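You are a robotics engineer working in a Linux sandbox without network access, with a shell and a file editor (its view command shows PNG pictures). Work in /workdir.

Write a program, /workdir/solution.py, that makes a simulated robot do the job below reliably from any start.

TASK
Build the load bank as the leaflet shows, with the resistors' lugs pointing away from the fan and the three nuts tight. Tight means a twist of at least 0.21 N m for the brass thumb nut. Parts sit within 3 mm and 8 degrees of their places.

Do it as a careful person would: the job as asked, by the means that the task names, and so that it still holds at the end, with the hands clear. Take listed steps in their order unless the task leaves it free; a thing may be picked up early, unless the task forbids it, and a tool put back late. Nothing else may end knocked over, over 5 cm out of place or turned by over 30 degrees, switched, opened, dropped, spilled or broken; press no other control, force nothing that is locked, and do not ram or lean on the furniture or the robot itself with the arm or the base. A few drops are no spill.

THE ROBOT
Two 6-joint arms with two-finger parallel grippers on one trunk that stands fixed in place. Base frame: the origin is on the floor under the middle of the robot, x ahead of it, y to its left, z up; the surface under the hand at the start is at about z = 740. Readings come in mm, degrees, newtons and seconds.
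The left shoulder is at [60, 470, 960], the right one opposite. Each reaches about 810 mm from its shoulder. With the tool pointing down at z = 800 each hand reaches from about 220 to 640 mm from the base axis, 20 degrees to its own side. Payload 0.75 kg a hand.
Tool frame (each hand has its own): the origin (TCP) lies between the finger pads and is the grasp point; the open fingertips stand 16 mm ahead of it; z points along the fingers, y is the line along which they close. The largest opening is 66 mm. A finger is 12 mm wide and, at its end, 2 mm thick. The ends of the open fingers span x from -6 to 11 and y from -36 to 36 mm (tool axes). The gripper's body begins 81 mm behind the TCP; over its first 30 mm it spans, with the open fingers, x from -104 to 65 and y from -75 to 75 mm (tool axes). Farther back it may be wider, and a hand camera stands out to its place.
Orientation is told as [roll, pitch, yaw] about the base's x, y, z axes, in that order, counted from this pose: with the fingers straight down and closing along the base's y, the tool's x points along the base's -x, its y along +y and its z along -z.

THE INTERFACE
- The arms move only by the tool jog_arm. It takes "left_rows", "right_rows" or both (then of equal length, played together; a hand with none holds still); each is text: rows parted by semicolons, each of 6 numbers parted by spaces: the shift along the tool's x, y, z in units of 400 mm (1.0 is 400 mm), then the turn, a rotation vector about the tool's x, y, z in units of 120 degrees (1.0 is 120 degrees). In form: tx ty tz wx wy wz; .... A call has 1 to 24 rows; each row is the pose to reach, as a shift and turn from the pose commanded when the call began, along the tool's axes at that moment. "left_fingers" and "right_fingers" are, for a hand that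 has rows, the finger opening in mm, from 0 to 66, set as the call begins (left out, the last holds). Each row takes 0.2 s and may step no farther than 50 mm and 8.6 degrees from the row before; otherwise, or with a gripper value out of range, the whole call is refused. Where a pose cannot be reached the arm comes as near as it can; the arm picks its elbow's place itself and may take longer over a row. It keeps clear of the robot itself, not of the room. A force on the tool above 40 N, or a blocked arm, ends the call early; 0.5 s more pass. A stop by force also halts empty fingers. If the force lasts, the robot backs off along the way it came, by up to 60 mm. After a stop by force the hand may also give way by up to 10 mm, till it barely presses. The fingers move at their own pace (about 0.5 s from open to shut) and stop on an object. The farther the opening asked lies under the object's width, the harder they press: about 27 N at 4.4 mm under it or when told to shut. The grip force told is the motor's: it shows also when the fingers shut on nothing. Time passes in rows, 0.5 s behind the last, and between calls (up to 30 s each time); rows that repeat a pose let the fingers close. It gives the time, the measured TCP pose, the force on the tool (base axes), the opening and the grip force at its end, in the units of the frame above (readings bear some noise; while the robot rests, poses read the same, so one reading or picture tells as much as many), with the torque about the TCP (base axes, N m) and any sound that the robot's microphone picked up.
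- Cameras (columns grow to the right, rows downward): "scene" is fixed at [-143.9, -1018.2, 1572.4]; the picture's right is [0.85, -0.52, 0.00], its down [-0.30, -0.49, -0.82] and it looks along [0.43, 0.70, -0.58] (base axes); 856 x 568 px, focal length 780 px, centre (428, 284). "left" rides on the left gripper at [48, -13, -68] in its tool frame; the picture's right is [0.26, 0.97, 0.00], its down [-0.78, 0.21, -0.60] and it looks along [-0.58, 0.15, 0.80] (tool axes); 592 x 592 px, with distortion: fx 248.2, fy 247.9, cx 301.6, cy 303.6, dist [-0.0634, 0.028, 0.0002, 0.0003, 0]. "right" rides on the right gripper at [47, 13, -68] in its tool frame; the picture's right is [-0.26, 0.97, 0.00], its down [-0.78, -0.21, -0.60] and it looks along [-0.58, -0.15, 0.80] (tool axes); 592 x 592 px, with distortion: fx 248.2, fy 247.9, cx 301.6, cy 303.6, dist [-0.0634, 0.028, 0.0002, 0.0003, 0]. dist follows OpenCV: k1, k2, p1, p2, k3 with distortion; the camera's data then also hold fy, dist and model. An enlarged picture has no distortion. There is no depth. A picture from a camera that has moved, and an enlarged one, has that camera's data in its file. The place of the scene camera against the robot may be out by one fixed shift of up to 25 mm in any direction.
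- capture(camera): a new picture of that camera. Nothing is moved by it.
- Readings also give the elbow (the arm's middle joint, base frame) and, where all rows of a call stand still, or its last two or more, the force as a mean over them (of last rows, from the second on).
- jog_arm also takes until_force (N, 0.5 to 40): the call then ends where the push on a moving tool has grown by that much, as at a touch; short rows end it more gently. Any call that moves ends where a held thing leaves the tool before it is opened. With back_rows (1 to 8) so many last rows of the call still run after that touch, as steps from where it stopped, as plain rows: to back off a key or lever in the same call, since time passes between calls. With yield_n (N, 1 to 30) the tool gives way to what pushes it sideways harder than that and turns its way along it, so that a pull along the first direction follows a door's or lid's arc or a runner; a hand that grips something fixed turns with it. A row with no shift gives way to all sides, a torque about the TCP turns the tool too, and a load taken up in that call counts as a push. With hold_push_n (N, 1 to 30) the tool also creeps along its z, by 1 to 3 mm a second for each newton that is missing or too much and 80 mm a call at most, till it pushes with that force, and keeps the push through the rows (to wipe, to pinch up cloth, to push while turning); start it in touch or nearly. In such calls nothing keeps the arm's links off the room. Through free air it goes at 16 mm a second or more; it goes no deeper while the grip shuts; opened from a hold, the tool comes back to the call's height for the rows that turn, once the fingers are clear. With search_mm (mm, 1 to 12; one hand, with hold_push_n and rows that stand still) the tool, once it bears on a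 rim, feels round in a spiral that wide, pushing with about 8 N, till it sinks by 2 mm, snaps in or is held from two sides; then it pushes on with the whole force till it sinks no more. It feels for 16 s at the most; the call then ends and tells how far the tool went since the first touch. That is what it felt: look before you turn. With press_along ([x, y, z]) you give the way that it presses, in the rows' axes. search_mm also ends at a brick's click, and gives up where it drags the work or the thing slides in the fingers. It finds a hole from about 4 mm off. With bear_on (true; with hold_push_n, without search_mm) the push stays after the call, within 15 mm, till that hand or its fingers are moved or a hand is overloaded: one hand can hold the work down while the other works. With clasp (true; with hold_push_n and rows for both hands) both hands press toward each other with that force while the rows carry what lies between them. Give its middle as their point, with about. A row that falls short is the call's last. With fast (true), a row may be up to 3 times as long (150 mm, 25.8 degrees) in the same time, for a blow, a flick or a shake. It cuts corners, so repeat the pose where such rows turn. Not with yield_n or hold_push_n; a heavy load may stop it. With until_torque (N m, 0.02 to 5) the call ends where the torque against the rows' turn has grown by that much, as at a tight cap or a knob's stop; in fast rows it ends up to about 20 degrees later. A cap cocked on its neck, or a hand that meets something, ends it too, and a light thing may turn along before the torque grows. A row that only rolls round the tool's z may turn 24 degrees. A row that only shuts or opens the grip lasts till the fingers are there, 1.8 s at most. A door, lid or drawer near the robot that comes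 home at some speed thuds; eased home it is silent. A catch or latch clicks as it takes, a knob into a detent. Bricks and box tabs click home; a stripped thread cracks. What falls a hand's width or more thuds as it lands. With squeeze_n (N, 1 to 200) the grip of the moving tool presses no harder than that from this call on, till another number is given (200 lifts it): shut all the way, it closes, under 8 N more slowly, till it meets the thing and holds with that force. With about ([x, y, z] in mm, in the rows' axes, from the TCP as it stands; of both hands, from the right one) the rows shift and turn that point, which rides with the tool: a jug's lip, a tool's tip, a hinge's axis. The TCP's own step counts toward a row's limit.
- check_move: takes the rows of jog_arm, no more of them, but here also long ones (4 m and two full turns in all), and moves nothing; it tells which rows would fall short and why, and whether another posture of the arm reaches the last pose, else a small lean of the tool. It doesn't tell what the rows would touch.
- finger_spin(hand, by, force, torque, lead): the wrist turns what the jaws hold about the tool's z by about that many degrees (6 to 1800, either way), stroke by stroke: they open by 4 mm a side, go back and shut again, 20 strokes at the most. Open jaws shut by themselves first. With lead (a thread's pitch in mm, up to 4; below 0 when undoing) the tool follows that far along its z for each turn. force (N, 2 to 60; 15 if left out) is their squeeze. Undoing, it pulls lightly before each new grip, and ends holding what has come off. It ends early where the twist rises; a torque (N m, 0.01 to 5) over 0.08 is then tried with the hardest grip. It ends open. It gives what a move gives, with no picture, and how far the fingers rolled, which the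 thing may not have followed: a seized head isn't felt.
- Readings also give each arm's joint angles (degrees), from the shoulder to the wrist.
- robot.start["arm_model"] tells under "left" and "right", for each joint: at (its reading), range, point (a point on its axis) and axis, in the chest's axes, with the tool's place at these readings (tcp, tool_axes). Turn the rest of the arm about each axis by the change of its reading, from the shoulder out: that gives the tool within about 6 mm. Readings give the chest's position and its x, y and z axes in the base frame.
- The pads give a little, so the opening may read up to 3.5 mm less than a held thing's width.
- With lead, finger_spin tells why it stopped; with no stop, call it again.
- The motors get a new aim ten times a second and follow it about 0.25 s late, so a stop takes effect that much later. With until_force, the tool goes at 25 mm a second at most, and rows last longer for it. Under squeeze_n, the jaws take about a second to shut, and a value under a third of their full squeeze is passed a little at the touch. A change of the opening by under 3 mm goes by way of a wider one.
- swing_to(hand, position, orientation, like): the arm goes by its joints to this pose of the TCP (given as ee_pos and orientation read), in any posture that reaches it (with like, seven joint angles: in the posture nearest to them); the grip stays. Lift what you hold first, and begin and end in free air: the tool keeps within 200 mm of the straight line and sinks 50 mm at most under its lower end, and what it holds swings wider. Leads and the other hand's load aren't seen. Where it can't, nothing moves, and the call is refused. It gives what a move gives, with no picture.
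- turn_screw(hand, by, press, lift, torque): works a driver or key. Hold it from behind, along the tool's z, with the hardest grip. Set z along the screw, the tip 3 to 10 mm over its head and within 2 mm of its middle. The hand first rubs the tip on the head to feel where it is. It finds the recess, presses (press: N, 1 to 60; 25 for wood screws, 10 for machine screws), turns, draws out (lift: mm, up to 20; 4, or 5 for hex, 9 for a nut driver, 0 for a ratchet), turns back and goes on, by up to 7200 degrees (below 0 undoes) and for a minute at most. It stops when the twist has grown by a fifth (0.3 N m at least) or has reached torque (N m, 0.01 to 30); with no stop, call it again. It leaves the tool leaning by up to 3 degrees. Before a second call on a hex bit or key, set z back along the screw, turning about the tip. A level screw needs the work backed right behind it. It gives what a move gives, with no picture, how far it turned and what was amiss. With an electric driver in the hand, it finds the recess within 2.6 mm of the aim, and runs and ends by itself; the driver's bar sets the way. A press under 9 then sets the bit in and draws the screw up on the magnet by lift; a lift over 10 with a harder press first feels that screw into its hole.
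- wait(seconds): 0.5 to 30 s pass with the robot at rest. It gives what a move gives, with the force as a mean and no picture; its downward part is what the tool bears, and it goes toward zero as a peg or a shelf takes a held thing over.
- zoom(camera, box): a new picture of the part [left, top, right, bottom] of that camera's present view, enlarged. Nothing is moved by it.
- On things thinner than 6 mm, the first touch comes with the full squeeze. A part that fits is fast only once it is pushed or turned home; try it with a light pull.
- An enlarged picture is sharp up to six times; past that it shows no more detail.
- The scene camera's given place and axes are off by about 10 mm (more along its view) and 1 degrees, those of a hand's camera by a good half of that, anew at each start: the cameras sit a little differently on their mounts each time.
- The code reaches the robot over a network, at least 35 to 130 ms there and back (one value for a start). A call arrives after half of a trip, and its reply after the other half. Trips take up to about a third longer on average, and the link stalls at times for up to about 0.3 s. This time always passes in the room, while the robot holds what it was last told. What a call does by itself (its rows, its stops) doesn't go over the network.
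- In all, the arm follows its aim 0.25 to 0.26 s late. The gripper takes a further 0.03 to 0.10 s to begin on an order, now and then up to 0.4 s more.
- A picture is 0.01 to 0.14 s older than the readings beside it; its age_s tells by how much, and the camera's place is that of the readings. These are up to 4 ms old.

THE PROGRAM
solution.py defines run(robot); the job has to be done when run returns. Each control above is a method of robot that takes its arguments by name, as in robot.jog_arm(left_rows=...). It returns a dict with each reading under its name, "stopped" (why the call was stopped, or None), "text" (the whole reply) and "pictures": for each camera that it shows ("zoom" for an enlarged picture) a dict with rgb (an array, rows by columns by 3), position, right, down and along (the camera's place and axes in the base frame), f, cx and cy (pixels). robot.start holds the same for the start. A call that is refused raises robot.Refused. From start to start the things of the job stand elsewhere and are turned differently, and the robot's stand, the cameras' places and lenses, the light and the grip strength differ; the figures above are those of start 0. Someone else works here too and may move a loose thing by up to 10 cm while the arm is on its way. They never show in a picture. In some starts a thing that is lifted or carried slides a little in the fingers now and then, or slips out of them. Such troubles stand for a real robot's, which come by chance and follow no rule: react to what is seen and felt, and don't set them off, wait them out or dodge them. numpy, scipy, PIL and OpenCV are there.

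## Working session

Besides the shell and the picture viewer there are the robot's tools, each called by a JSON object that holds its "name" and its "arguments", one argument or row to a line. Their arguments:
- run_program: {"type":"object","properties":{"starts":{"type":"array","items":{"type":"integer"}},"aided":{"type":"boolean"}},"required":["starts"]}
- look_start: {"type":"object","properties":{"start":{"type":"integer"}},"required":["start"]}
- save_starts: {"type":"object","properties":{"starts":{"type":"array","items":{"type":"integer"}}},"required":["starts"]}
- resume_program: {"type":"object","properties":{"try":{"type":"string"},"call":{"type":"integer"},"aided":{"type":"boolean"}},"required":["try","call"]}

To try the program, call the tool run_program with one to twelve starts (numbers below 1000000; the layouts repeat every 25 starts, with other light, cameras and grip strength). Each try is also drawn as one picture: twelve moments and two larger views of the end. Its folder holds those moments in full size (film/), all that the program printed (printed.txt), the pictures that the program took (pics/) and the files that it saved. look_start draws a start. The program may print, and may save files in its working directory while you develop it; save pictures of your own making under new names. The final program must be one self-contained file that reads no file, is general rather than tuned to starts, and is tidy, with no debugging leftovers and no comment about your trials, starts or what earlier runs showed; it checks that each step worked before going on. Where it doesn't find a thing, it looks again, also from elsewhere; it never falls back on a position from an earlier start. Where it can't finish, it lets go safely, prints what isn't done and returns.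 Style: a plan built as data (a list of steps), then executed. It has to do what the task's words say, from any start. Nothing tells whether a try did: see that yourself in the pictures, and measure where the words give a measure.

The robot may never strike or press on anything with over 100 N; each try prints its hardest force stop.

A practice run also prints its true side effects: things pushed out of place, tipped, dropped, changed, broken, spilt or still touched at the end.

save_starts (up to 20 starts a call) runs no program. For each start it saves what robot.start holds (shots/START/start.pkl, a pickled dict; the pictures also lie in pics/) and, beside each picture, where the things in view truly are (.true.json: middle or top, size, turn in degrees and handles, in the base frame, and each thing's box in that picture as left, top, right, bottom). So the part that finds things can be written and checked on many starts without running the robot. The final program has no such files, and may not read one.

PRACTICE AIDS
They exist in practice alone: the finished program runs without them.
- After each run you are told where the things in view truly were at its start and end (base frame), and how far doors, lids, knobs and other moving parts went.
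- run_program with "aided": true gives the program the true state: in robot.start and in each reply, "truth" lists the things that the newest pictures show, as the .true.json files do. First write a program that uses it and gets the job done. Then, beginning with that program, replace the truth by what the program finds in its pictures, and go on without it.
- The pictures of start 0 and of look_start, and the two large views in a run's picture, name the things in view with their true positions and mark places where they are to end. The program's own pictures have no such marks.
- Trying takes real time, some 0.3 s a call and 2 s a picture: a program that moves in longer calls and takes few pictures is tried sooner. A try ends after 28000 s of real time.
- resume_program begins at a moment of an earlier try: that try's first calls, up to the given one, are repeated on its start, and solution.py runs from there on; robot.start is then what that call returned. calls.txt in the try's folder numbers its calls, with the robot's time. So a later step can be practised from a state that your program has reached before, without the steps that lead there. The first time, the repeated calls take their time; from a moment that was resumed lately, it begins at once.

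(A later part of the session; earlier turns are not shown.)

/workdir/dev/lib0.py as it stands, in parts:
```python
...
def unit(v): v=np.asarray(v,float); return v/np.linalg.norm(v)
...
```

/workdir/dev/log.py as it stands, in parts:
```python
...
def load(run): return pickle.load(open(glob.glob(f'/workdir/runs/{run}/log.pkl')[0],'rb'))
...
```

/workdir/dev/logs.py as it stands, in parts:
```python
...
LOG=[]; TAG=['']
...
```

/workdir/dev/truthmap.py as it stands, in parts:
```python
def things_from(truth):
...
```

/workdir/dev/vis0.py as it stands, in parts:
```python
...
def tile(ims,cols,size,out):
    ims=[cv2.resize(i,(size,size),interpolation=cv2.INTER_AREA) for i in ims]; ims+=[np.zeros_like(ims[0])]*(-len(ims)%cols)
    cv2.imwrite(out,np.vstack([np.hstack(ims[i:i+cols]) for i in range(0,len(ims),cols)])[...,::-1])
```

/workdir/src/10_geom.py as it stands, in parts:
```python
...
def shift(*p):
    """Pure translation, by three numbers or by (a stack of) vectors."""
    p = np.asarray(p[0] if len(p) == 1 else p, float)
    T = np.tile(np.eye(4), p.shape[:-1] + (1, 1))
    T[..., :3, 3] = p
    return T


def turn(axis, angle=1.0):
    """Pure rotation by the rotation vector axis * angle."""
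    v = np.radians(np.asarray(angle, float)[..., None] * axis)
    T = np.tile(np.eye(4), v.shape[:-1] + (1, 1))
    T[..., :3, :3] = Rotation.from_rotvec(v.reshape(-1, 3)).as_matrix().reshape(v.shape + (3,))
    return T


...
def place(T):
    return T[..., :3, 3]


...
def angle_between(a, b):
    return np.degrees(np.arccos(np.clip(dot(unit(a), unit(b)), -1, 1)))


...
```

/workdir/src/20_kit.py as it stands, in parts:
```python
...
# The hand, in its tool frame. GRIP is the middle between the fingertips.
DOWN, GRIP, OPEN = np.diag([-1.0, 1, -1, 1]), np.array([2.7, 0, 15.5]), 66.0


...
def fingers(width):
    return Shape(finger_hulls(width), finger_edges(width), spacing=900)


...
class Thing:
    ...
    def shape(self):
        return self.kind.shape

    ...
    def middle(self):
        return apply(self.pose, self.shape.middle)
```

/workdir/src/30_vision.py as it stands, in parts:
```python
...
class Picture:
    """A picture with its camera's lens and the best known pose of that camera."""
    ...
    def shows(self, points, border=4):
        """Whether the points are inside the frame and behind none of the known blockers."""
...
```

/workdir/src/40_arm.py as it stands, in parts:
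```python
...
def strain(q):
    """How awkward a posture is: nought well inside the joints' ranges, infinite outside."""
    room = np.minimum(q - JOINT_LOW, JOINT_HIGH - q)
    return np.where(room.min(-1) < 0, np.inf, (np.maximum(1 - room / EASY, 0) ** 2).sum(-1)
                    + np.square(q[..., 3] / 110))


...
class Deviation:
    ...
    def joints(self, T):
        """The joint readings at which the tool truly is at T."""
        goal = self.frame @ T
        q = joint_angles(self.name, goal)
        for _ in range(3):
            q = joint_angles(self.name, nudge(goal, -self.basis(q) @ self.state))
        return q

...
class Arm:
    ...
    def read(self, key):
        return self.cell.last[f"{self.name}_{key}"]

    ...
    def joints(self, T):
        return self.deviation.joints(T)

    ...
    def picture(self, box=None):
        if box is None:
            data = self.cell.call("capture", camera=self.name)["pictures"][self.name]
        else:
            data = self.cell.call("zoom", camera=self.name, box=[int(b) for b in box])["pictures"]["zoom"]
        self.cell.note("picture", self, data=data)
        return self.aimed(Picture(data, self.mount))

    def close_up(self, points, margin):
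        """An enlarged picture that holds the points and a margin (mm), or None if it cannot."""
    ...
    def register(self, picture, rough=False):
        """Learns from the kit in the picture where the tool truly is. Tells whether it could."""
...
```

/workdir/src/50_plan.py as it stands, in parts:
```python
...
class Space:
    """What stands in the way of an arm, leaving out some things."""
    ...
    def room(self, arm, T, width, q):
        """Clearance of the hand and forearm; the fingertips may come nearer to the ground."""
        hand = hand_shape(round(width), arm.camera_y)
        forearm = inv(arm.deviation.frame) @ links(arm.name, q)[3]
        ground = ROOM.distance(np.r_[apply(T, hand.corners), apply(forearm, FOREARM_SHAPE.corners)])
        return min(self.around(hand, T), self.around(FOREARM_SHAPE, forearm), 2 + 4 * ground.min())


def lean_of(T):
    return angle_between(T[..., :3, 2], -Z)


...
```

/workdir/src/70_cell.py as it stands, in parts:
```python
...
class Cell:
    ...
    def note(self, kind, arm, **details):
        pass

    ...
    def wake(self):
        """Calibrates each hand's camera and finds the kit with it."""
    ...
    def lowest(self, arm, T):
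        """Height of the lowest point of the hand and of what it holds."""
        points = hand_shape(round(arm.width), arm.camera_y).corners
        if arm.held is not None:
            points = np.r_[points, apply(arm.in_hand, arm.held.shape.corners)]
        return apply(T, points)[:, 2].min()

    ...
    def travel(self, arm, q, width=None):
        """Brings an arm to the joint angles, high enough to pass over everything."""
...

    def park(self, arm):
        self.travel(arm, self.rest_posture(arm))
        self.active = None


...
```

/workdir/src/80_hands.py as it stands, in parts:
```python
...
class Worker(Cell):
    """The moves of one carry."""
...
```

```bash
cd /workdir; cat build.sh dev/logs.py dev/x_common.py dev/e10.py dev/truthmap.py dev/load.py dev/mkstate.py dev/log.py
```

```text
#!/bin/bash
# build.sh [extra files]: src/*.py + extras -> solution.py
cd /workdir; cat src/*.py "$@" > solution.py && python3 -c "import ast;ast.parse(open('solution.py').read())" && wc -l solution.py

import pickle,time,traceback
np.set_printoptions(precision=2,suppress=True,linewidth=200)
LOG=[]; TAG=['']
def _note(s,kind,arm,**k):
    d=arm.deviation
    LOG.append(dict(kind=kind,tag=TAG[0],h=arm.name,t=s.last['clock'],reading=arm.reading,command=arm.command,mount=arm.mount,w=arm.width,F=arm.read('force'),M=arm.read('wrist_torque'),pose=arm.pose,dev=(d.frame,d.state,d.covariance) if kind=='picture' else None,truth=s.last.get('truth') if kind=='picture' else None,**k))
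Cell.note=_note
def logged(f):
    def g(robot):
        try: f(robot)
        except Exception: print(traceback.format_exc()[-900:])
        finally: pickle.dump(LOG,open('log.pkl','wb'))
    return g
CALLS=[0]; _call=Cell.call
def _counted(s,control,**k):
    CALLS[0]+=1; r=_call(s,control,**k); t=r.get('text','')
    if r.get('stopped') or 'sound' in t or 'heard' in t: LOG.append(dict(kind='event',tag=TAG[0],h='-',t=r['clock'],call=CALLS[0],what=str(r.get('stopped'))[:260]+'|'+' '.join(l for l in t.split('\n') if 'sound' in l or 'heard' in l)[:90]))
    return r
Cell.call=_counted
def save_state(c,name,**more):
    st=dict(call=CALLS[0],active=c.active and c.active.name,more=more,
      things=[(t.kind.name,t.pose,None if t.step is None else STEPS.index(t.step)) for t in c.things],
      arms={a.name:dict(dev=dict(a.deviation.__dict__),mount=a.mount,command=a.command,way=a.way,in_hand=a.in_hand,held=None if a.held is None else c.things.index(a.held),lens={k:v for k,v in c.robot.start['pictures'][a.name].items() if k!='rgb'}) for a in c.arms})
    pickle.dump(st,open('state_%s.pkl'%name,'wb'))
def restore(cls,robot):
    import base64; st=pickle.loads(base64.b64decode(STATE)); CALLS[0]=st['call']
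    robot.start['pictures']={h:dict(a['lens'],rgb=np.zeros((592,592,3),np.uint8)) for h,a in st['arms'].items()}
    c=cls(robot)
    for k,p,s in st['things']: c.things.append(Thing(KINDS[k],p)); c.things[-1].step=None if s is None else STEPS[s]
    for a in c.arms:
        d=st['arms'][a.name]; a.deviation.__dict__.update(d['dev']); a.mount,a.command,a.way,a.in_hand=d['mount'],d['command'],d['way'],d['in_hand']; a.held=None if d['held'] is None else c.things[d['held']]
        if st['active']==a.name: c.active=a
    return c,st['more']

def carry(c,step,stop_before=False):
    for n in range(5):
        cand=[x for x in c.things if x.kind is step.kind and x.step is None and (step.kind.name!='bush' or (x.pose[2,2]>0)==(step.seat[2,2]>0))]
        if n and last in cand: cand=[last]
        legs=[l for l in(Planner(c.arms,c.things,x).plan(step.goals()) for x in cand) if l]
        l=min(legs,key=lambda l:l.cost); last=l.thing; TAG[0]=step.title
        c.note('leg',l.arm,lean=(lean_of(l.thing.pose@l.grasp),lean_of(l.station.pose@l.grasp)),seat=l.station.seat,station=l.station.pose)
        if not c.take(l): print('take failed',step.title); return None
        if not l.station.seat: c.set_down(l); continue
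        if stop_before: return l
        f=c.put_in(l,step); print(step.title[:7],int(c.last['clock']),'q%.2f'%f.quality,difference(f.pose,l.thing.pose).round(1)); return l
def nut_truth(c,a,step):
    a.close_up(np.array([place(step.seat)+(0,0,15)]),25)
    t=[t for t in c.last['truth'] if 'nut' in t['name'] and t['centre'][2]>860]
    p=apply(a.deviation.frame,place(step.seat))
    t=min(t,key=lambda t:norm(np.array(t['centre'][:2])-p[:2])) if t else None
    return t and (t['centre'][2],t['yaw'],t['tilt'])
def strokes(c,l,step,torques,count=60):
    a=l.arm; axis=shift(place(step.seat)); T0=a.pose; pose=T0@a.in_hand
    T0=shift(np.r_[place(step.seat)[:2],place(pose)[2]])@swing(pose[:3,2],Z)@shift(-place(pose))@T0
    yaws=np.arange(-330,331,5.); at=lambda y,dz=0:shift(0,0,dz)@axis@turn(Z,y)@inv(axis)@T0
    Q=a.joints(at(yaws)); ok=np.isfinite(strain(Q))&(Q[:,2]>26)&(np.abs(Q[:,5])<160); ok[1:]&=np.abs(np.diff(Q[:,5]))<90
    i=j=len(yaws)//2
    while i>0 and ok[i-1]: i-=1
    while j<len(yaws)-1 and ok[j+1]: j+=1
    lo,hi=yaws[i],yaws[j]; print('range',lo,hi,'lean',lean_of(T0).round(),a.name)
    y=0; dz=0; torques=list(torques)
    for k in range(count):
        ys=np.linspace(y,lo,int((y-lo)/7)+2)[1:]; q0=a.q; M0=a.read('wrist_torque')[2]
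        stop=a.follow(np.array([a.joints(at(v,dz-2-(y-v)/360)) for v in ys]),until_torque=torques[0])
        got=y+wrap(heading(a.pose[:3,1])-heading(at(lo)[:3,1]))+lo-y; M=a.read('wrist_torque')[2]; z=place(a.pose)[2]-place(T0)[2]; F=np.round(a.read('force'))
        dz=min(dz,max(z,dz-1.5)); w=a.width
        a.fingers(37,rows=2); a.held=None
        print(k,int(c.last['clock']),'%d>%d'%(y,got),'M%.2f z%.1f w%.1f'%(M,z,w),F,stop and stop[:22],nut_truth(c,a,step))
        if stop:
            torques.pop(0)
            if not torques: break
        a.follow(np.array([a.joints(at(v,dz)) for v in np.linspace(got,hi,int((hi-got)/7)+2)[1:]])); y=hi
        a.fingers(0,rows=2)
    a.fingers(40); a.line(up(40,a.pose))

@logged
def run(robot):
    c,m=restore(Worker,robot); a=c.active; step=STEPS[-1]; TAG[0]='nut'
    axis=shift(place(step.seat)); T0=m['T0']@shift(-2.7,0,1.5); y=m['y']; dz=m['dz']
    at=lambda y,dz=0:shift(0,0,dz)@axis@turn(Z,y)@inv(axis)@T0
    lo,hi=-110,180; tight=0
    def tq(): return -np.dot(a.read('wrist_torque'),a.reading[:3,2])
    for k in range(3):
        a.follow(np.array([a.joints(at(v,dz)) for v in np.linspace(y,hi,int((hi-y)/7.5)+2)[1:]])); y=hi
        a.settle(at(y,dz),(.6,.6,1.5,2,2,5),tries=4); a.fingers(0); out=['grip %.0f'%a.read('gripper_force')]; n=0
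        while y>lo and n<(24,30,16)[k]:
            fine=k>0; y2=max(lo,y-(4 if fine else 36)); dz-=(y-y2)/360*(not fine); n+=1
            a.follow(np.array([a.joints(at(v,dz)) for v in np.linspace(y,y2,int((y-y2)/7.5)+2)[1:]])); y=y2
            out.append('%.2f'%tq())
            if fine and n%3==0: out.append('[%d w%.1f %s]'%(y,a.width,nut_truth(c,a,step)[1]))
            if a.width<24.5: break
        F=np.round(a.read('force')); e=difference(a.pose,at(y,dz))[:3].round(1); a.fingers(37); a.held=None
        print(k,' '.join(out),F,e,nut_truth(c,a,step),[(t['centre'],t['yaw']) for t in c.last['truth'] if 'bar' in t['name']])
        if k==0: save_state(c,'nearer',T0=T0,y=y,dz=dz)
    a.fingers(40); a.line(up(40,a.pose)); c.park(a)

def things_from(truth):
    B=np.array([t for t in truth if 'bank base' in t['name']][0]['centre'])-(0,0,70); out=[]
    for t in truth:
        k=[k for k in KINDS if k in t['name']]
        if not k: continue
        k=KINDS[k[0]]; tilt=t.get('tilt') or 0; mid=np.array([0,0,k.shape.middle[2]]); yaw=t['yaw']-90
        R=turn(X,180) if tilt>150 else turn(Y,-tilt) if tilt>5 else turn(Z,yaw)
        T=shift(np.array(t['centre'])-B)@R@shift(-mid); low=apply(T,k.shape.corners)[:,2].min()
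        if tilt<5: T=shift(0,0,min((0,-8,12,10,20,120,126),key=lambda z:abs(z-low))-low)@T
        out.append(Thing(k,T))
    return B,out
import glob,pickle,sys,time
for f in sorted(glob.glob('/workdir/src/*.py')): exec(compile(open(f).read(),f,'exec'))
np.set_printoptions(precision=2,suppress=True,linewidth=200)
def draw(pic,items,label=''):
    im=cv2.resize(pic.rgb,None,fx=2,fy=2,interpolation=cv2.INTER_CUBIC)
    for k,(shape,T) in enumerate(items):
        for u in pic.edges(shape,T)[1]: cv2.circle(im,(int((u[0]*2+.5)*16),int((u[1]*2+.5)*16)),36,[(255,0,0),(0,0,255),(255,0,255)][k%3],-1,cv2.LINE_AA,4)
    cv2.putText(im,label,(8,40),0,1.3,(255,255,0),3)
    return im
def tile(ims,cols,size,out='/workdir/pics/m.png'):
    ims=[cv2.resize(i,(size,size),interpolation=cv2.INTER_AREA) for i in ims]; ims+=[np.zeros_like(ims[0])]*(-len(ims)%cols)
    cv2.imwrite(out,np.vstack([np.hstack(ims[i:i+cols]) for i in range(0,len(ims),cols)])[...,::-1])
def given(d):
    U,_,V=np.linalg.svd(np.c_[d['right'],d['down'],d['along']]); T=shift(d['position']); T[:3,:3]=U@V; return T
import sys,base64,pickle
b=open(f'/workdir/runs/{sys.argv[1]}/state_{sys.argv[2]}.pkl','rb').read(); print('resume call',pickle.loads(b)['call'])
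open('/workdir/dev/state.py','w').write('STATE=%r\n'%base64.b64encode(b).decode())
exec(open('/workdir/dev/load.py').read())
def load(run): return pickle.load(open(glob.glob(f'/workdir/runs/{run}/log.pkl')[0],'rb'))
def brief(L,kinds=None,tag=None,t0=0,t1=1e9):
    last=None
    for i,e in enumerate(L):
        k=e['kind']
        if (kinds and k not in kinds) or (tag and tag not in e['tag']) or not t0<=e['t']<=t1: continue
        if e['tag']!=last: print('##',e['tag']); last=e['tag']
        s='%d %.0f %s %s '%(i,e['t'],e['h'][0],k)
        if k in('sight','hold'):
            d=difference(e['fit'],e['guess'])
            if k=='hold': d=both(e['pose']).T@d
            s+='q%.2f '%e['quality']+str(d.round(1))
        elif k=='register': s+='q%.2f n%d '%(e['quality'],e['count'])+str(difference(e['fit']@e['pose'],e['pose']).round(1))
        elif k in('at grasp','lined up','descend'): s+=str(difference(e['pose'],e['goal']).round(1))+' F'+str(np.round(e['F']))
        elif k=='plunge': s+=str(e['moved'].round(1))+' F'+str(np.round(e['F']))
        elif k=='leg': s+=str(np.round(e['lean']))+(' seat' if e['seat'] else str(place(e['station'])))
        elif k=='shut': s+='w%.1f f%.1f'%(e['w'],e['force'])
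        elif k in('follow','trim','picture','travel','released'): continue
        else: s+=' '.join('%s=%s'%(a,np.round(b,2) if not isinstance(b,(str,type(None))) else b) for a,b in e.items() if a not in('kind','tag','h','t','reading','command','mount','w','F','M','pose','dev','truth'))
        print(s)
if __name__=='__main__' and len(sys.argv)>1 and sys.argv[0].endswith('log.py'):
    brief(load(sys.argv[1]),sys.argv[2].split(',') if len(sys.argv)>2 and sys.argv[2] else None,sys.argv[3] if len(sys.argv)>3 else None)
```

```bash
cd /workdir
python3 - <<'E'
import re
p='/workdir/src/70_cell.py'; s=open(p).read()
s=s.replace('''    def park(self, arm):
''','''    def look_at(self, point, distance=350, yaw=0, arms=None):
        """Brings a camera over a point, with the hand turned by about yaw. Gives its arm."""
        yaws, leans = np.mgrid[-90:91:15, -25:46:5].reshape(2, -1)
        R = turn(Z, yaw + yaws) @ turn(Y, -leans) @ DOWN
        slant = angle_between(R[:, :3, :3] @ CLEAR_VIEW, -Z)
        options = []
        for arm in arms or self.arms:
            tools = shift(point) @ R @ shift(-place(arm.mount) - distance * CLEAR_VIEW)
            qs = arm.joints(tools)
            costs = strain(qs) + np.square(slant / 30) + np.square(yaws / 50) + 0.3 * (arm is not self.active)
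            options += [(cost, arm, T, q) for cost, T, q in zip(costs, tools, qs) if np.isfinite(cost)]
        space = Space(self.things)
        for _, arm, T, q in sorted(options, key=lambda option: option[0]):
            if self.lowest(arm, T) > 110 and space.room(arm, T, OPEN, q) > 18:
                self.travel(arm, q, OPEN)
                return arm
        return None

    def park(self, arm):
''')
open(p,'w').write(s)
p='/workdir/src/20_kit.py'; s=open(p).read()
s=s.replace('''DOWN, GRIP, OPEN = np.diag([-1.0, 1, -1, 1]), np.array([2.7, 0, 15.5]), 66.0
''','''# Its camera sees best along CLEAR_VIEW, past the fingertips.
DOWN, GRIP, OPEN = np.diag([-1.0, 1, -1, 1]), np.array([2.7, 0, 15.5]), 66.0
CLEAR_VIEW = unit((-0.3, 0, 1))
''')
open(p,'w').write(s)
p='/workdir/dev/logs.py'; s=open(p).read()
s=s.replace('''    d=arm.deviation
''','''    d=arm.deviation
    if kind=='picture': k['data']=dict(k['data'],rgb=None,jpg=cv2.imencode('.jpg',np.asarray(k['data']['rgb'],np.uint8),[1,95,cv2.IMWRITE_JPEG_SAMPLING_FACTOR,cv2.IMWRITE_JPEG_SAMPLING_FACTOR_444])[1].tobytes())
''',1)
open(p,'w').write(s)
E
cat >> dev/load.py <<'E'
def pic_of(e):
    d=dict(e['data']); d['rgb']=cv2.imdecode(np.frombuffer(d['jpg'],np.uint8),1) if d.get('jpg') else d['rgb']
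    p=Picture(d,e['pose']@e['mount']); p.blockers=[(fingers(e['w']),e['pose'],1.5)]; return p
E
cat > dev/e11.py <<'E'

@logged
def run(robot):
    c=Worker(robot); B,truth=things_from(robot.start['truth']); c.wake(); rng=np.random.default_rng(1); out=[]
    LOG.append(dict(kind='start',tag='',h='-',t=0,truth=robot.start['truth']))
    for y in (300,100,-100,-300):
        TAG[0]='y%d'%y; a=c.look_at((-50,y,0))
        if a is None: out.append('none'); continue
        p=a.picture(); ok=a.register(p); c.note('wide',a); out.append('%s%d/%d'%(a.name[0],ok,lean_of(a.pose)))
        for t in truth:
            if p.shows(t.middle[None],12)[0] and abs(t.middle[1]-y)<260:
                m=t.middle+np.r_[rng.normal(0,3,2),0]; a.close_up(m[None],t.shape.radius+22); c.note('zoomed',a,name=t.kind.name,true=t.pose,seed=m)
    print(out,int(c.last['clock']))
E
python3 -c "import cv2;print(cv2.__version__,cv2.IMWRITE_JPEG_SAMPLING_FACTOR_444)"; ./build.sh dev/logs.py dev/truthmap.py dev/e11.py
```

```text
4.12.0 1118481
1525 solution.py
```

{"name": "run_program", "arguments": {
  "starts": [0,2,4,6,7,9,10,11,8,12],
  "aided": true
}}

```text
start 0: the program ran to its end; ended at 53 s after 53 calls; force stops 0; side effects: none; picture: runs/015_start0/film.png
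truly, at the start (base frame, mm): ceramic bush middle [409.0, 192.0, 756.0], turned 115.0 degrees; ceramic bush middle [395.0, -370.0, 758.0], turned 180.0 degrees; green resistor middle [641.0, -122.0, 793.0], turned -34.0 degrees; ceramic bush middle [387.0, 127.0, 756.0], turned 71.0 degrees; ceramic bush middle [395.0, -430.0, 758.0], turned 180.0 degrees; brown resistor middle [440.0, -326.0, 793.0], turned 95.0 degrees; ceramic bush middle [305.0, -14.0, 748.0], turned -118.0 degrees; ceramic bush middle [395.0, -490.0, 758.0], turned 180.0 degrees; black resistor middle [509.0, 53.0, 793.0], turned 82.0 degrees; red tie bar middle [595.0, 60.0, 763.0], turned -90.0 degrees; cooling fan middle [540.0, -499.0, 778.0], turned 136.0 degrees; brass thumb nut middle [323.0, -145.0, 755.0], turned -117.0 degrees; brass thumb nut middle [312.0, -209.0, 751.0], turned -108.0 degrees; brass thumb nut middle [649.0, -323.0, 755.0], turned -18.0 degrees; load bank kit board middle [495.0, -190.0, 750.0], turned -90.0 degrees; load bank base middle [520.0, -190.0, 818.0], turned -90.0 degrees
truly, at the end (base frame, mm): ceramic bush middle [409.0, 192.0, 756.0], turned 115.0 degrees; ceramic bush middle [395.0, -370.0, 758.0], turned 180.0 degrees; green resistor middle [641.0, -122.0, 793.0], turned -34.0 degrees; ceramic bush middle [387.0, 127.0, 756.0], turned 71.0 degrees; ceramic bush middle [395.0, -430.0, 758.0], turned 180.0 degrees; brown resistor middle [440.0, -326.0, 793.0], turned 95.0 degrees; ceramic bush middle [305.0, -14.0, 748.0], turned -118.0 degrees; ceramic bush middle [395.0, -490.0, 758.0], turned 180.0 degrees; black resistor middle [509.0, 53.0, 793.0], turned 82.0 degrees; red tie bar middle [595.0, 60.0, 763.0], turned -90.0 degrees; cooling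 fan middle [540.0, -499.0, 778.0], turned 136.0 degrees; brass thumb nut middle [323.0, -145.0, 755.0], turned -117.0 degrees; brass thumb nut middle [312.0, -209.0, 751.0], turned -108.0 degrees; brass thumb nut middle [649.0, -323.0, 755.0], turned -18.0 degrees; load bank base middle [520.0, -190.0, 818.0], turned -90.0 degrees; load bank kit board middle [495.0, -190.0, 750.0], turned -90.0 degrees
['l1/5', 'r1/4', 'r1/15', 'r1/15'] 52

start 2: the program ran to its end; ended at 49 s after 56 calls; force stops 0; side effects: none; picture: runs/015_start2/film.png
truly, at the start (base frame, mm): ceramic bush middle [304.0, -83.0, 748.0], turned -160.0 degrees; ceramic bush middle [395.0, -170.0, 758.0], turned 180.0 degrees; green resistor middle [655.0, 73.0, 793.0], turned -18.0 degrees; ceramic bush middle [327.0, 330.0, 756.0], turned -129.0 degrees; ceramic bush middle [395.0, -230.0, 758.0], turned 180.0 degrees; brown resistor middle [444.0, -268.0, 793.0], turned 8.0 degrees; ceramic bush middle [656.0, 292.0, 756.0], turned 36.0 degrees; ceramic bush middle [395.0, -290.0, 758.0], turned 180.0 degrees; black resistor middle [336.0, 263.0, 793.0], turned 83.0 degrees; red tie bar middle [595.0, 260.0, 763.0], turned -90.0 degrees; cooling fan middle [549.0, -254.0, 778.0], turned -90.0 degrees; brass thumb nut middle [402.0, 26.0, 755.0], turned -174.0 degrees; brass thumb nut middle [502.0, -139.0, 755.0], turned -12.0 degrees; brass thumb nut middle [313.0, 31.0, 752.0], turned 78.0 degrees; load bank kit board middle [495.0, 10.0, 750.0], turned -90.0 degrees; load bank base middle [520.0, 10.0, 818.0], turned -90.0 degrees
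truly, at the end (base frame, mm): ceramic bush middle [304.0, -83.0, 748.0], turned -160.0 degrees; ceramic bush middle [395.0, -170.0, 758.0], turned 180.0 degrees; green resistor middle [655.0, 73.0, 793.0], turned -18.0 degrees; ceramic bush middle [327.0, 330.0, 756.0], turned -129.0 degrees; ceramic bush middle [395.0, -230.0, 758.0], turned 180.0 degrees; brown resistor middle [444.0, -268.0, 793.0], turned 8.0 degrees; ceramic bush middle [656.0, 292.0, 756.0], turned 36.0 degrees; ceramic bush middle [395.0, -290.0, 758.0], turned 180.0 degrees; black resistor middle [336.0, 263.0, 793.0], turned 83.0 degrees; red tie bar middle [595.0, 260.0, 763.0], turned -90.0 degrees; cooling fan middle [549.0, -254.0, 778.0], turned -90.0 degrees; brass thumb nut middle [402.0, 26.0, 755.0], turned -174.0 degrees; brass thumb nut middle [502.0, -139.0, 755.0], turned -12.0 degrees; brass thumb nut middle [313.0, 31.0, 752.0], turned 78.0 degrees; load bank base middle [520.0, 10.0, 818.0], turned -90.0 degrees; load bank kit board middle [495.0, 10.0, 750.0], turned -90.0 degrees
['l1/14', 'l1/4', 'r1/0', 'r1/15'] 48

start 4: the program ran to its end; ended at 51 s after 56 calls; force stops 0; side effects: none; picture: runs/015_start4/film.png
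truly, at the start (base frame, mm): ceramic bush middle [541.0, 121.0, 756.0], turned -152.0 degrees; ceramic bush middle [395.0, -370.0, 758.0], turned 180.0 degrees; green resistor middle [526.0, 42.0, 793.0], turned 167.0 degrees; ceramic bush middle [353.0, -75.0, 756.0], turned -168.0 degrees; ceramic bush middle [395.0, -430.0, 758.0], turned 180.0 degrees; brown resistor middle [322.0, -411.0, 793.0], turned -148.0 degrees; ceramic bush middle [439.0, 10.0, 756.0], turned -3.0 degrees; ceramic bush middle [395.0, -490.0, 758.0], turned 180.0 degrees; black resistor middle [350.0, 164.0, 793.0], turned 13.0 degrees; red tie bar middle [595.0, 60.0, 763.0], turned -90.0 degrees; cooling fan middle [641.0, -454.0, 778.0], turned 112.0 degrees; brass thumb nut middle [310.0, -249.0, 751.0], turned 52.0 degrees; brass thumb nut middle [351.0, -172.0, 755.0], turned 152.0 degrees; brass thumb nut middle [525.0, -487.0, 755.0], turned 64.0 degrees; load bank kit board middle [495.0, -190.0, 750.0], turned -90.0 degrees; load bank base middle [520.0, -190.0, 818.0], turned -90.0 degrees
truly, at the end (base frame, mm): ceramic bush middle [541.0, 121.0, 756.0], turned -152.0 degrees; ceramic bush middle [395.0, -370.0, 758.0], turned 180.0 degrees; green resistor middle [526.0, 42.0, 793.0], turned 167.0 degrees; ceramic bush middle [353.0, -75.0, 756.0], turned -168.0 degrees; ceramic bush middle [395.0, -430.0, 758.0], turned 180.0 degrees; brown resistor middle [322.0, -411.0, 793.0], turned -148.0 degrees; ceramic bush middle [439.0, 10.0, 756.0], turned -3.0 degrees; ceramic bush middle [395.0, -490.0, 758.0], turned 180.0 degrees; black resistor middle [350.0, 164.0, 793.0], turned 13.0 degrees; red tie bar middle [595.0, 60.0, 763.0], turned -90.0 degrees; cooling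 fan middle [641.0, -454.0, 778.0], turned 112.0 degrees; brass thumb nut middle [310.0, -249.0, 751.0], turned 52.0 degrees; brass thumb nut middle [351.0, -172.0, 755.0], turned 152.0 degrees; brass thumb nut middle [525.0, -487.0, 755.0], turned 64.0 degrees; load bank base middle [520.0, -190.0, 818.0], turned -90.0 degrees; load bank kit board middle [495.0, -190.0, 750.0], turned -90.0 degrees
['l1/5', 'r1/0', 'r1/9', 'r1/15'] 50

start 6: the program ran to its end; ended at 54 s after 55 calls; force stops 0; side effects: none; picture: runs/015_start6/film.png
truly, at the start (base frame, mm): ceramic bush middle [643.0, 100.0, 756.0], turned -2.0 degrees; ceramic bush middle [395.0, -320.0, 758.0], turned 180.0 degrees; green resistor middle [630.0, -119.0, 793.0], turned 108.0 degrees; ceramic bush middle [301.0, 166.0, 748.0], turned 158.0 degrees; ceramic bush middle [395.0, -380.0, 758.0], turned 180.0 degrees; brown resistor middle [480.0, -506.0, 793.0], turned -172.0 degrees; ceramic bush middle [392.0, -31.0, 756.0], turned -128.0 degrees; ceramic bush middle [395.0, -440.0, 758.0], turned 180.0 degrees; black resistor middle [428.0, 91.0, 793.0], turned 82.0 degrees; red tie bar middle [595.0, 110.0, 763.0], turned -90.0 degrees; cooling fan middle [587.0, -470.0, 778.0], turned 177.0 degrees; brass thumb nut middle [657.0, -188.0, 755.0], turned 128.0 degrees; brass thumb nut middle [299.0, -287.0, 754.0], turned 84.0 degrees; brass thumb nut middle [390.0, -118.0, 755.0], turned -70.0 degrees; load bank kit board middle [495.0, -140.0, 750.0], turned -90.0 degrees; load bank base middle [520.0, -140.0, 818.0], turned -90.0 degrees
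truly, at the end (base frame, mm): ceramic bush middle [643.0, 100.0, 756.0], turned -2.0 degrees; ceramic bush middle [395.0, -320.0, 758.0], turned 180.0 degrees; green resistor middle [630.0, -119.0, 793.0], turned 108.0 degrees; ceramic bush middle [301.0, 166.0, 748.0], turned 158.0 degrees; ceramic bush middle [395.0, -380.0, 758.0], turned 180.0 degrees; brown resistor middle [480.0, -506.0, 793.0], turned -172.0 degrees; ceramic bush middle [392.0, -31.0, 756.0], turned -128.0 degrees; ceramic bush middle [395.0, -440.0, 758.0], turned 180.0 degrees; black resistor middle [428.0, 91.0, 793.0], turned 82.0 degrees; red tie bar middle [595.0, 110.0, 763.0], turned -90.0 degrees; cooling fan middle [587.0, -470.0, 778.0], turned 177.0 degrees; brass thumb nut middle [657.0, -188.0, 755.0], turned 128.0 degrees; brass thumb nut middle [299.0, -287.0, 754.0], turned 84.0 degrees; brass thumb nut middle [390.0, -118.0, 755.0], turned -70.0 degrees; load bank base middle [520.0, -140.0, 818.0], turned -90.0 degrees; load bank kit board middle [495.0, -140.0, 750.0], turned -90.0 degrees
['l1/5', 'r1/5', 'r1/15', 'r1/14'] 52

start 7: the program ran to its end; ended at 50 s after 60 calls; force stops 0; side effects: none; picture: runs/015_start7/film.png
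truly, at the start (base frame, mm): ceramic bush middle [332.0, -97.0, 756.0], turned 36.0 degrees; ceramic bush middle [395.0, -270.0, 758.0], turned 180.0 degrees; green resistor middle [643.0, -25.0, 793.0], turned -28.0 degrees; ceramic bush middle [309.0, 185.0, 753.0], turned 132.0 degrees; ceramic bush middle [395.0, -330.0, 758.0], turned 180.0 degrees; brown resistor middle [405.0, -15.0, 793.0], turned 142.0 degrees; ceramic bush middle [527.0, 94.0, 756.0], turned 58.0 degrees; ceramic bush middle [395.0, -390.0, 758.0], turned 180.0 degrees; black resistor middle [448.0, 49.0, 793.0], turned -86.0 degrees; red tie bar middle [595.0, 160.0, 763.0], turned -90.0 degrees; cooling fan middle [478.0, -400.0, 778.0], turned 134.0 degrees; brass thumb nut middle [609.0, -246.0, 755.0], turned 93.0 degrees; brass thumb nut middle [399.0, -123.0, 755.0], turned 29.0 degrees; brass thumb nut middle [322.0, -380.0, 755.0], turned -79.0 degrees; load bank kit board middle [495.0, -90.0, 750.0], turned -90.0 degrees; load bank base middle [520.0, -90.0, 818.0], turned -90.0 degrees
truly, at the end (base frame, mm): ceramic bush middle [332.0, -97.0, 756.0], turned 36.0 degrees; ceramic bush middle [395.0, -270.0, 758.0], turned 180.0 degrees; green resistor middle [643.0, -25.0, 793.0], turned -28.0 degrees; ceramic bush middle [309.0, 185.0, 753.0], turned 132.0 degrees; ceramic bush middle [395.0, -330.0, 758.0], turned 180.0 degrees; brown resistor middle [405.0, -15.0, 793.0], turned 142.0 degrees; ceramic bush middle [527.0, 94.0, 756.0], turned 58.0 degrees; ceramic bush middle [395.0, -390.0, 758.0], turned 180.0 degrees; black resistor middle [448.0, 49.0, 793.0], turned -86.0 degrees; red tie bar middle [595.0, 160.0, 763.0], turned -90.0 degrees; cooling fan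 middle [478.0, -400.0, 778.0], turned 134.0 degrees; brass thumb nut middle [609.0, -246.0, 755.0], turned 93.0 degrees; brass thumb nut middle [399.0, -123.0, 755.0], turned 29.0 degrees; brass thumb nut middle [322.0, -380.0, 755.0], turned -79.0 degrees; load bank base middle [520.0, -90.0, 818.0], turned -90.0 degrees; load bank kit board middle [495.0, -90.0, 750.0], turned -90.0 degrees
['l1/10', 'l1/9', 'r1/10', 'r1/15'] 49

start 9: the program ran to its end; ended at 49 s after 52 calls; force stops 0; side effects: none; picture: runs/015_start9/film.png
truly, at the start (base frame, mm): ceramic bush middle [390.0, -23.0, 756.0], turned 63.0 degrees; ceramic bush middle [395.0, -320.0, 758.0], turned 180.0 degrees; green resistor middle [665.0, 109.0, 793.0], turned 2.0 degrees; ceramic bush middle [305.0, -226.0, 752.0], turned 22.0 degrees; ceramic bush middle [395.0, -380.0, 758.0], turned 180.0 degrees; brown resistor middle [389.0, -521.0, 793.0], turned 151.0 degrees; ceramic bush middle [452.0, 232.0, 756.0], turned 96.0 degrees; ceramic bush middle [395.0, -440.0, 758.0], turned 180.0 degrees; black resistor middle [389.0, 120.0, 793.0], turned 28.0 degrees; red tie bar middle [595.0, 110.0, 763.0], turned -90.0 degrees; cooling fan middle [635.0, -232.0, 778.0], turned 107.0 degrees; brass thumb nut middle [339.0, 212.0, 755.0], turned -76.0 degrees; brass thumb nut middle [314.0, -11.0, 752.0], turned 99.0 degrees; brass thumb nut middle [499.0, -466.0, 755.0], turned -34.0 degrees; load bank kit board middle [495.0, -140.0, 750.0], turned -90.0 degrees; load bank base middle [520.0, -140.0, 818.0], turned -90.0 degrees
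truly, at the end (base frame, mm): ceramic bush middle [390.0, -23.0, 756.0], turned 63.0 degrees; ceramic bush middle [395.0, -320.0, 758.0], turned 180.0 degrees; green resistor middle [665.0, 109.0, 793.0], turned 2.0 degrees; ceramic bush middle [305.0, -226.0, 752.0], turned 22.0 degrees; ceramic bush middle [395.0, -380.0, 758.0], turned 180.0 degrees; brown resistor middle [389.0, -521.0, 793.0], turned 151.0 degrees; ceramic bush middle [452.0, 232.0, 756.0], turned 96.0 degrees; ceramic bush middle [395.0, -440.0, 758.0], turned 180.0 degrees; black resistor middle [389.0, 120.0, 793.0], turned 28.0 degrees; red tie bar middle [595.0, 110.0, 763.0], turned -90.0 degrees; cooling fan middle [635.0, -232.0, 778.0], turned 107.0 degrees; brass thumb nut middle [339.0, 212.0, 755.0], turned -76.0 degrees; brass thumb nut middle [314.0, -11.0, 752.0], turned 99.0 degrees; brass thumb nut middle [499.0, -466.0, 755.0], turned -34.0 degrees; load bank base middle [520.0, -140.0, 818.0], turned -90.0 degrees; load bank kit board middle [495.0, -140.0, 750.0], turned -90.0 degrees
['l1/10', 'r1/4', 'r1/10', 'r1/15'] 48

start 10: the program ran to its end; ended at 52 s after 55 calls; force stops 0; side effects: none; picture: runs/015_start10/film.png
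truly, at the start (base frame, mm): ceramic bush middle [306.0, -41.0, 753.0], turned 61.0 degrees; ceramic bush middle [395.0, -170.0, 758.0], turned 180.0 degrees; green resistor middle [361.0, 48.0, 793.0], turned -38.0 degrees; ceramic bush middle [666.0, 284.0, 756.0], turned -12.0 degrees; ceramic bush middle [395.0, -230.0, 758.0], turned 180.0 degrees; brown resistor middle [330.0, -342.0, 793.0], turned -100.0 degrees; ceramic bush middle [308.0, 358.0, 753.0], turned -153.0 degrees; ceramic bush middle [395.0, -290.0, 758.0], turned 180.0 degrees; black resistor middle [502.0, 374.0, 793.0], turned 56.0 degrees; red tie bar middle [595.0, 260.0, 763.0], turned -90.0 degrees; cooling fan middle [547.0, -318.0, 778.0], turned 66.0 degrees; brass thumb nut middle [651.0, -85.0, 755.0], turned -131.0 degrees; brass thumb nut middle [347.0, -106.0, 755.0], turned -178.0 degrees; brass thumb nut middle [344.0, 112.0, 755.0], turned 12.0 degrees; load bank kit board middle [495.0, 10.0, 750.0], turned -90.0 degrees; load bank base middle [520.0, 10.0, 818.0], turned -90.0 degrees
truly, at the end (base frame, mm): ceramic bush middle [306.0, -41.0, 753.0], turned 61.0 degrees; ceramic bush middle [395.0, -170.0, 758.0], turned 180.0 degrees; green resistor middle [361.0, 48.0, 793.0], turned -38.0 degrees; ceramic bush middle [666.0, 284.0, 756.0], turned -12.0 degrees; ceramic bush middle [395.0, -230.0, 758.0], turned 180.0 degrees; brown resistor middle [330.0, -342.0, 793.0], turned -100.0 degrees; ceramic bush middle [308.0, 358.0, 753.0], turned -153.0 degrees; ceramic bush middle [395.0, -290.0, 758.0], turned 180.0 degrees; black resistor middle [502.0, 374.0, 793.0], turned 56.0 degrees; red tie bar middle [595.0, 260.0, 763.0], turned -90.0 degrees; cooling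 fan middle [547.0, -318.0, 778.0], turned 66.0 degrees; brass thumb nut middle [651.0, -85.0, 755.0], turned -131.0 degrees; brass thumb nut middle [347.0, -106.0, 755.0], turned -178.0 degrees; brass thumb nut middle [344.0, 112.0, 755.0], turned 12.0 degrees; load bank base middle [520.0, 10.0, 818.0], turned -90.0 degrees; load bank kit board middle [495.0, 10.0, 750.0], turned -90.0 degrees
['l1/10', 'l1/5', 'r1/0', 'r1/15'] 51

start 11: the program ran to its end; ended at 49 s after 56 calls; force stops 0; side effects: none; picture: runs/015_start11/film.png
truly, at the start (base frame, mm): ceramic bush middle [320.0, 148.0, 756.0], turned 100.0 degrees; ceramic bush middle [345.0, -270.0, 758.0], turned 180.0 degrees; green resistor middle [349.0, -174.0, 793.0], turned -30.0 degrees; ceramic bush middle [263.0, -94.0, 754.0], turned 69.0 degrees; ceramic bush middle [345.0, -330.0, 758.0], turned 180.0 degrees; brown resistor middle [588.0, -164.0, 793.0], turned -44.0 degrees; ceramic bush middle [429.0, 247.0, 756.0], turned 115.0 degrees; ceramic bush middle [345.0, -390.0, 758.0], turned 180.0 degrees; black resistor middle [267.0, 357.0, 753.0], turned -176.0 degrees; red tie bar middle [545.0, 160.0, 763.0], turned -90.0 degrees; cooling fan middle [347.0, -96.0, 778.0], turned 139.0 degrees; brass thumb nut middle [293.0, 50.0, 755.0], turned -8.0 degrees; brass thumb nut middle [263.0, 108.0, 752.0], turned 69.0 degrees; brass thumb nut middle [275.0, 2.0, 755.0], turned 166.0 degrees; load bank kit board middle [445.0, -90.0, 750.0], turned -90.0 degrees; load bank base middle [470.0, -90.0, 818.0], turned -90.0 degrees
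truly, at the end (base frame, mm): ceramic bush middle [320.0, 148.0, 756.0], turned 100.0 degrees; ceramic bush middle [345.0, -270.0, 758.0], turned 180.0 degrees; green resistor middle [349.0, -174.0, 793.0], turned -30.0 degrees; ceramic bush middle [263.0, -94.0, 754.0], turned 69.0 degrees; ceramic bush middle [345.0, -330.0, 758.0], turned 180.0 degrees; brown resistor middle [588.0, -164.0, 793.0], turned -44.0 degrees; ceramic bush middle [429.0, 247.0, 756.0], turned 115.0 degrees; ceramic bush middle [345.0, -390.0, 758.0], turned 180.0 degrees; black resistor middle [267.0, 357.0, 753.0], turned -176.0 degrees; red tie bar middle [545.0, 160.0, 763.0], turned -90.0 degrees; cooling fan middle [347.0, -96.0, 778.0], turned 139.0 degrees; brass thumb nut middle [293.0, 50.0, 755.0], turned -8.0 degrees; brass thumb nut middle [263.0, 108.0, 752.0], turned 69.0 degrees; brass thumb nut middle [275.0, 2.0, 755.0], turned 166.0 degrees; load bank base middle [470.0, -90.0, 818.0], turned -90.0 degrees; load bank kit board middle [445.0, -90.0, 750.0], turned -90.0 degrees
['l1/14', 'l1/0', 'r1/10', 'r1/14'] 48

start 8: the program ran to its end; ended at 52 s after 56 calls; force stops 0; side effects: none; picture: runs/015_start8/film.png
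truly, at the start (base frame, mm): ceramic bush middle [516.0, 169.0, 756.0], turned -32.0 degrees; ceramic bush middle [395.0, -370.0, 758.0], turned 180.0 degrees; green resistor middle [400.0, 141.0, 793.0], turned -98.0 degrees; ceramic bush middle [659.0, -140.0, 756.0], turned 27.0 degrees; ceramic bush middle [395.0, -430.0, 758.0], turned 180.0 degrees; brown resistor middle [566.0, -452.0, 793.0], turned -61.0 degrees; ceramic bush middle [458.0, 120.0, 756.0], turned 46.0 degrees; ceramic bush middle [395.0, -490.0, 758.0], turned 180.0 degrees; black resistor middle [333.0, 45.0, 793.0], turned -65.0 degrees; red tie bar middle [595.0, 60.0, 763.0], turned -90.0 degrees; cooling fan middle [378.0, -295.0, 778.0], turned -152.0 degrees; brass thumb nut middle [422.0, -58.0, 755.0], turned 78.0 degrees; brass thumb nut middle [411.0, 15.0, 755.0], turned 78.0 degrees; brass thumb nut middle [668.0, -69.0, 755.0], turned -100.0 degrees; load bank kit board middle [495.0, -190.0, 750.0], turned -90.0 degrees; load bank base middle [520.0, -190.0, 818.0], turned -90.0 degrees
truly, at the end (base frame, mm): ceramic bush middle [516.0, 169.0, 756.0], turned -32.0 degrees; ceramic bush middle [395.0, -370.0, 758.0], turned 180.0 degrees; green resistor middle [400.0, 141.0, 793.0], turned -98.0 degrees; ceramic bush middle [659.0, -140.0, 756.0], turned 27.0 degrees; ceramic bush middle [395.0, -430.0, 758.0], turned 180.0 degrees; brown resistor middle [566.0, -452.0, 793.0], turned -61.0 degrees; ceramic bush middle [458.0, 120.0, 756.0], turned 46.0 degrees; ceramic bush middle [395.0, -490.0, 758.0], turned 180.0 degrees; black resistor middle [333.0, 45.0, 793.0], turned -65.0 degrees; red tie bar middle [595.0, 60.0, 763.0], turned -90.0 degrees; cooling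 fan middle [378.0, -295.0, 778.0], turned -152.0 degrees; brass thumb nut middle [422.0, -58.0, 755.0], turned 78.0 degrees; brass thumb nut middle [411.0, 15.0, 755.0], turned 78.0 degrees; brass thumb nut middle [668.0, -69.0, 755.0], turned -100.0 degrees; load bank base middle [520.0, -190.0, 818.0], turned -90.0 degrees; load bank kit board middle [495.0, -190.0, 750.0], turned -90.0 degrees
['l1/5', 'r1/0', 'r1/15', 'r1/14'] 51

start 12: the program ran to its end; ended at 49 s after 59 calls; force stops 0; side effects: none; picture: runs/015_start12/film.png
truly, at the start (base frame, mm): ceramic bush middle [383.0, 179.0, 756.0], turned 179.0 degrees; ceramic bush middle [345.0, -270.0, 758.0], turned -180.0 degrees; green resistor middle [439.0, 61.0, 793.0], turned 98.0 degrees; ceramic bush middle [326.0, 262.0, 756.0], turned 111.0 degrees; ceramic bush middle [345.0, -330.0, 758.0], turned -180.0 degrees; brown resistor middle [298.0, -22.0, 793.0], turned 20.0 degrees; ceramic bush middle [278.0, -88.0, 756.0], turned -121.0 degrees; ceramic bush middle [345.0, -390.0, 758.0], turned -180.0 degrees; black resistor middle [296.0, 148.0, 793.0], turned -173.0 degrees; red tie bar middle [545.0, 160.0, 763.0], turned -90.0 degrees; cooling fan middle [606.0, -160.0, 778.0], turned -102.0 degrees; brass thumb nut middle [387.0, 267.0, 755.0], turned -143.0 degrees; brass thumb nut middle [391.0, 127.0, 755.0], turned -74.0 degrees; brass thumb nut middle [274.0, 82.0, 755.0], turned 142.0 degrees; load bank kit board middle [445.0, -90.0, 750.0], turned -90.0 degrees; load bank base middle [470.0, -90.0, 818.0], turned -90.0 degrees
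truly, at the end (base frame, mm): ceramic bush middle [383.0, 179.0, 756.0], turned 179.0 degrees; ceramic bush middle [345.0, -270.0, 758.0], turned -180.0 degrees; green resistor middle [439.0, 61.0, 793.0], turned 98.0 degrees; ceramic bush middle [326.0, 262.0, 756.0], turned 111.0 degrees; ceramic bush middle [345.0, -330.0, 758.0], turned -180.0 degrees; brown resistor middle [298.0, -22.0, 793.0], turned 20.0 degrees; ceramic bush middle [278.0, -88.0, 756.0], turned -121.0 degrees; ceramic bush middle [345.0, -390.0, 758.0], turned -180.0 degrees; black resistor middle [296.0, 148.0, 793.0], turned -173.0 degrees; red tie bar middle [545.0, 160.0, 763.0], turned -90.0 degrees; cooling fan middle [606.0, -160.0, 778.0], turned -102.0 degrees; brass thumb nut middle [387.0, 267.0, 755.0], turned -143.0 degrees; brass thumb nut middle [391.0, 127.0, 755.0], turned -74.0 degrees; brass thumb nut middle [274.0, 82.0, 755.0], turned 142.0 degrees; load bank base middle [470.0, -90.0, 818.0], turned -90.0 degrees; load bank kit board middle [445.0, -90.0, 750.0], turned -90.0 degrees
['l1/15', 'l1/0', 'r1/14', 'r1/15'] 48
```

```bash
cd /workdir; du -sh runs/015_start0/*; cat > dev/a30.py <<'E'
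exec(open('/workdir/dev/log.py').read().split("if __name__")[0])
def wides(s):
    L=load('015_start%d'%s); out=[]
    for i,e in enumerate(L):
        if e['kind']=='picture': last=e
        if e['kind']=='wide': out.append((pic_of(dict(e,data=last['data'])),[]))
        if e['kind']=='zoomed': out[-1][1].append((pic_of(last),e))
    return out,[e for e in L if e['kind']=='start'][0]['truth']
if __name__=='__main__' and sys.argv[0].endswith('a30.py'):
    tile([p.rgb for s in map(int,sys.argv[1:]) for p,_ in wides(s)[0]],4,480)
E
python3 dev/a30.py 11 6 10
```

```text
4.0K	runs/015_start0/calls.txt
3.2M	runs/015_start0/film
1.2M	runs/015_start0/film.png
2.6M	runs/015_start0/log.pkl
15M	runs/015_start0/pics
4.0K	runs/015_start0/printed.txt
72K	runs/015_start0/solution.py
```

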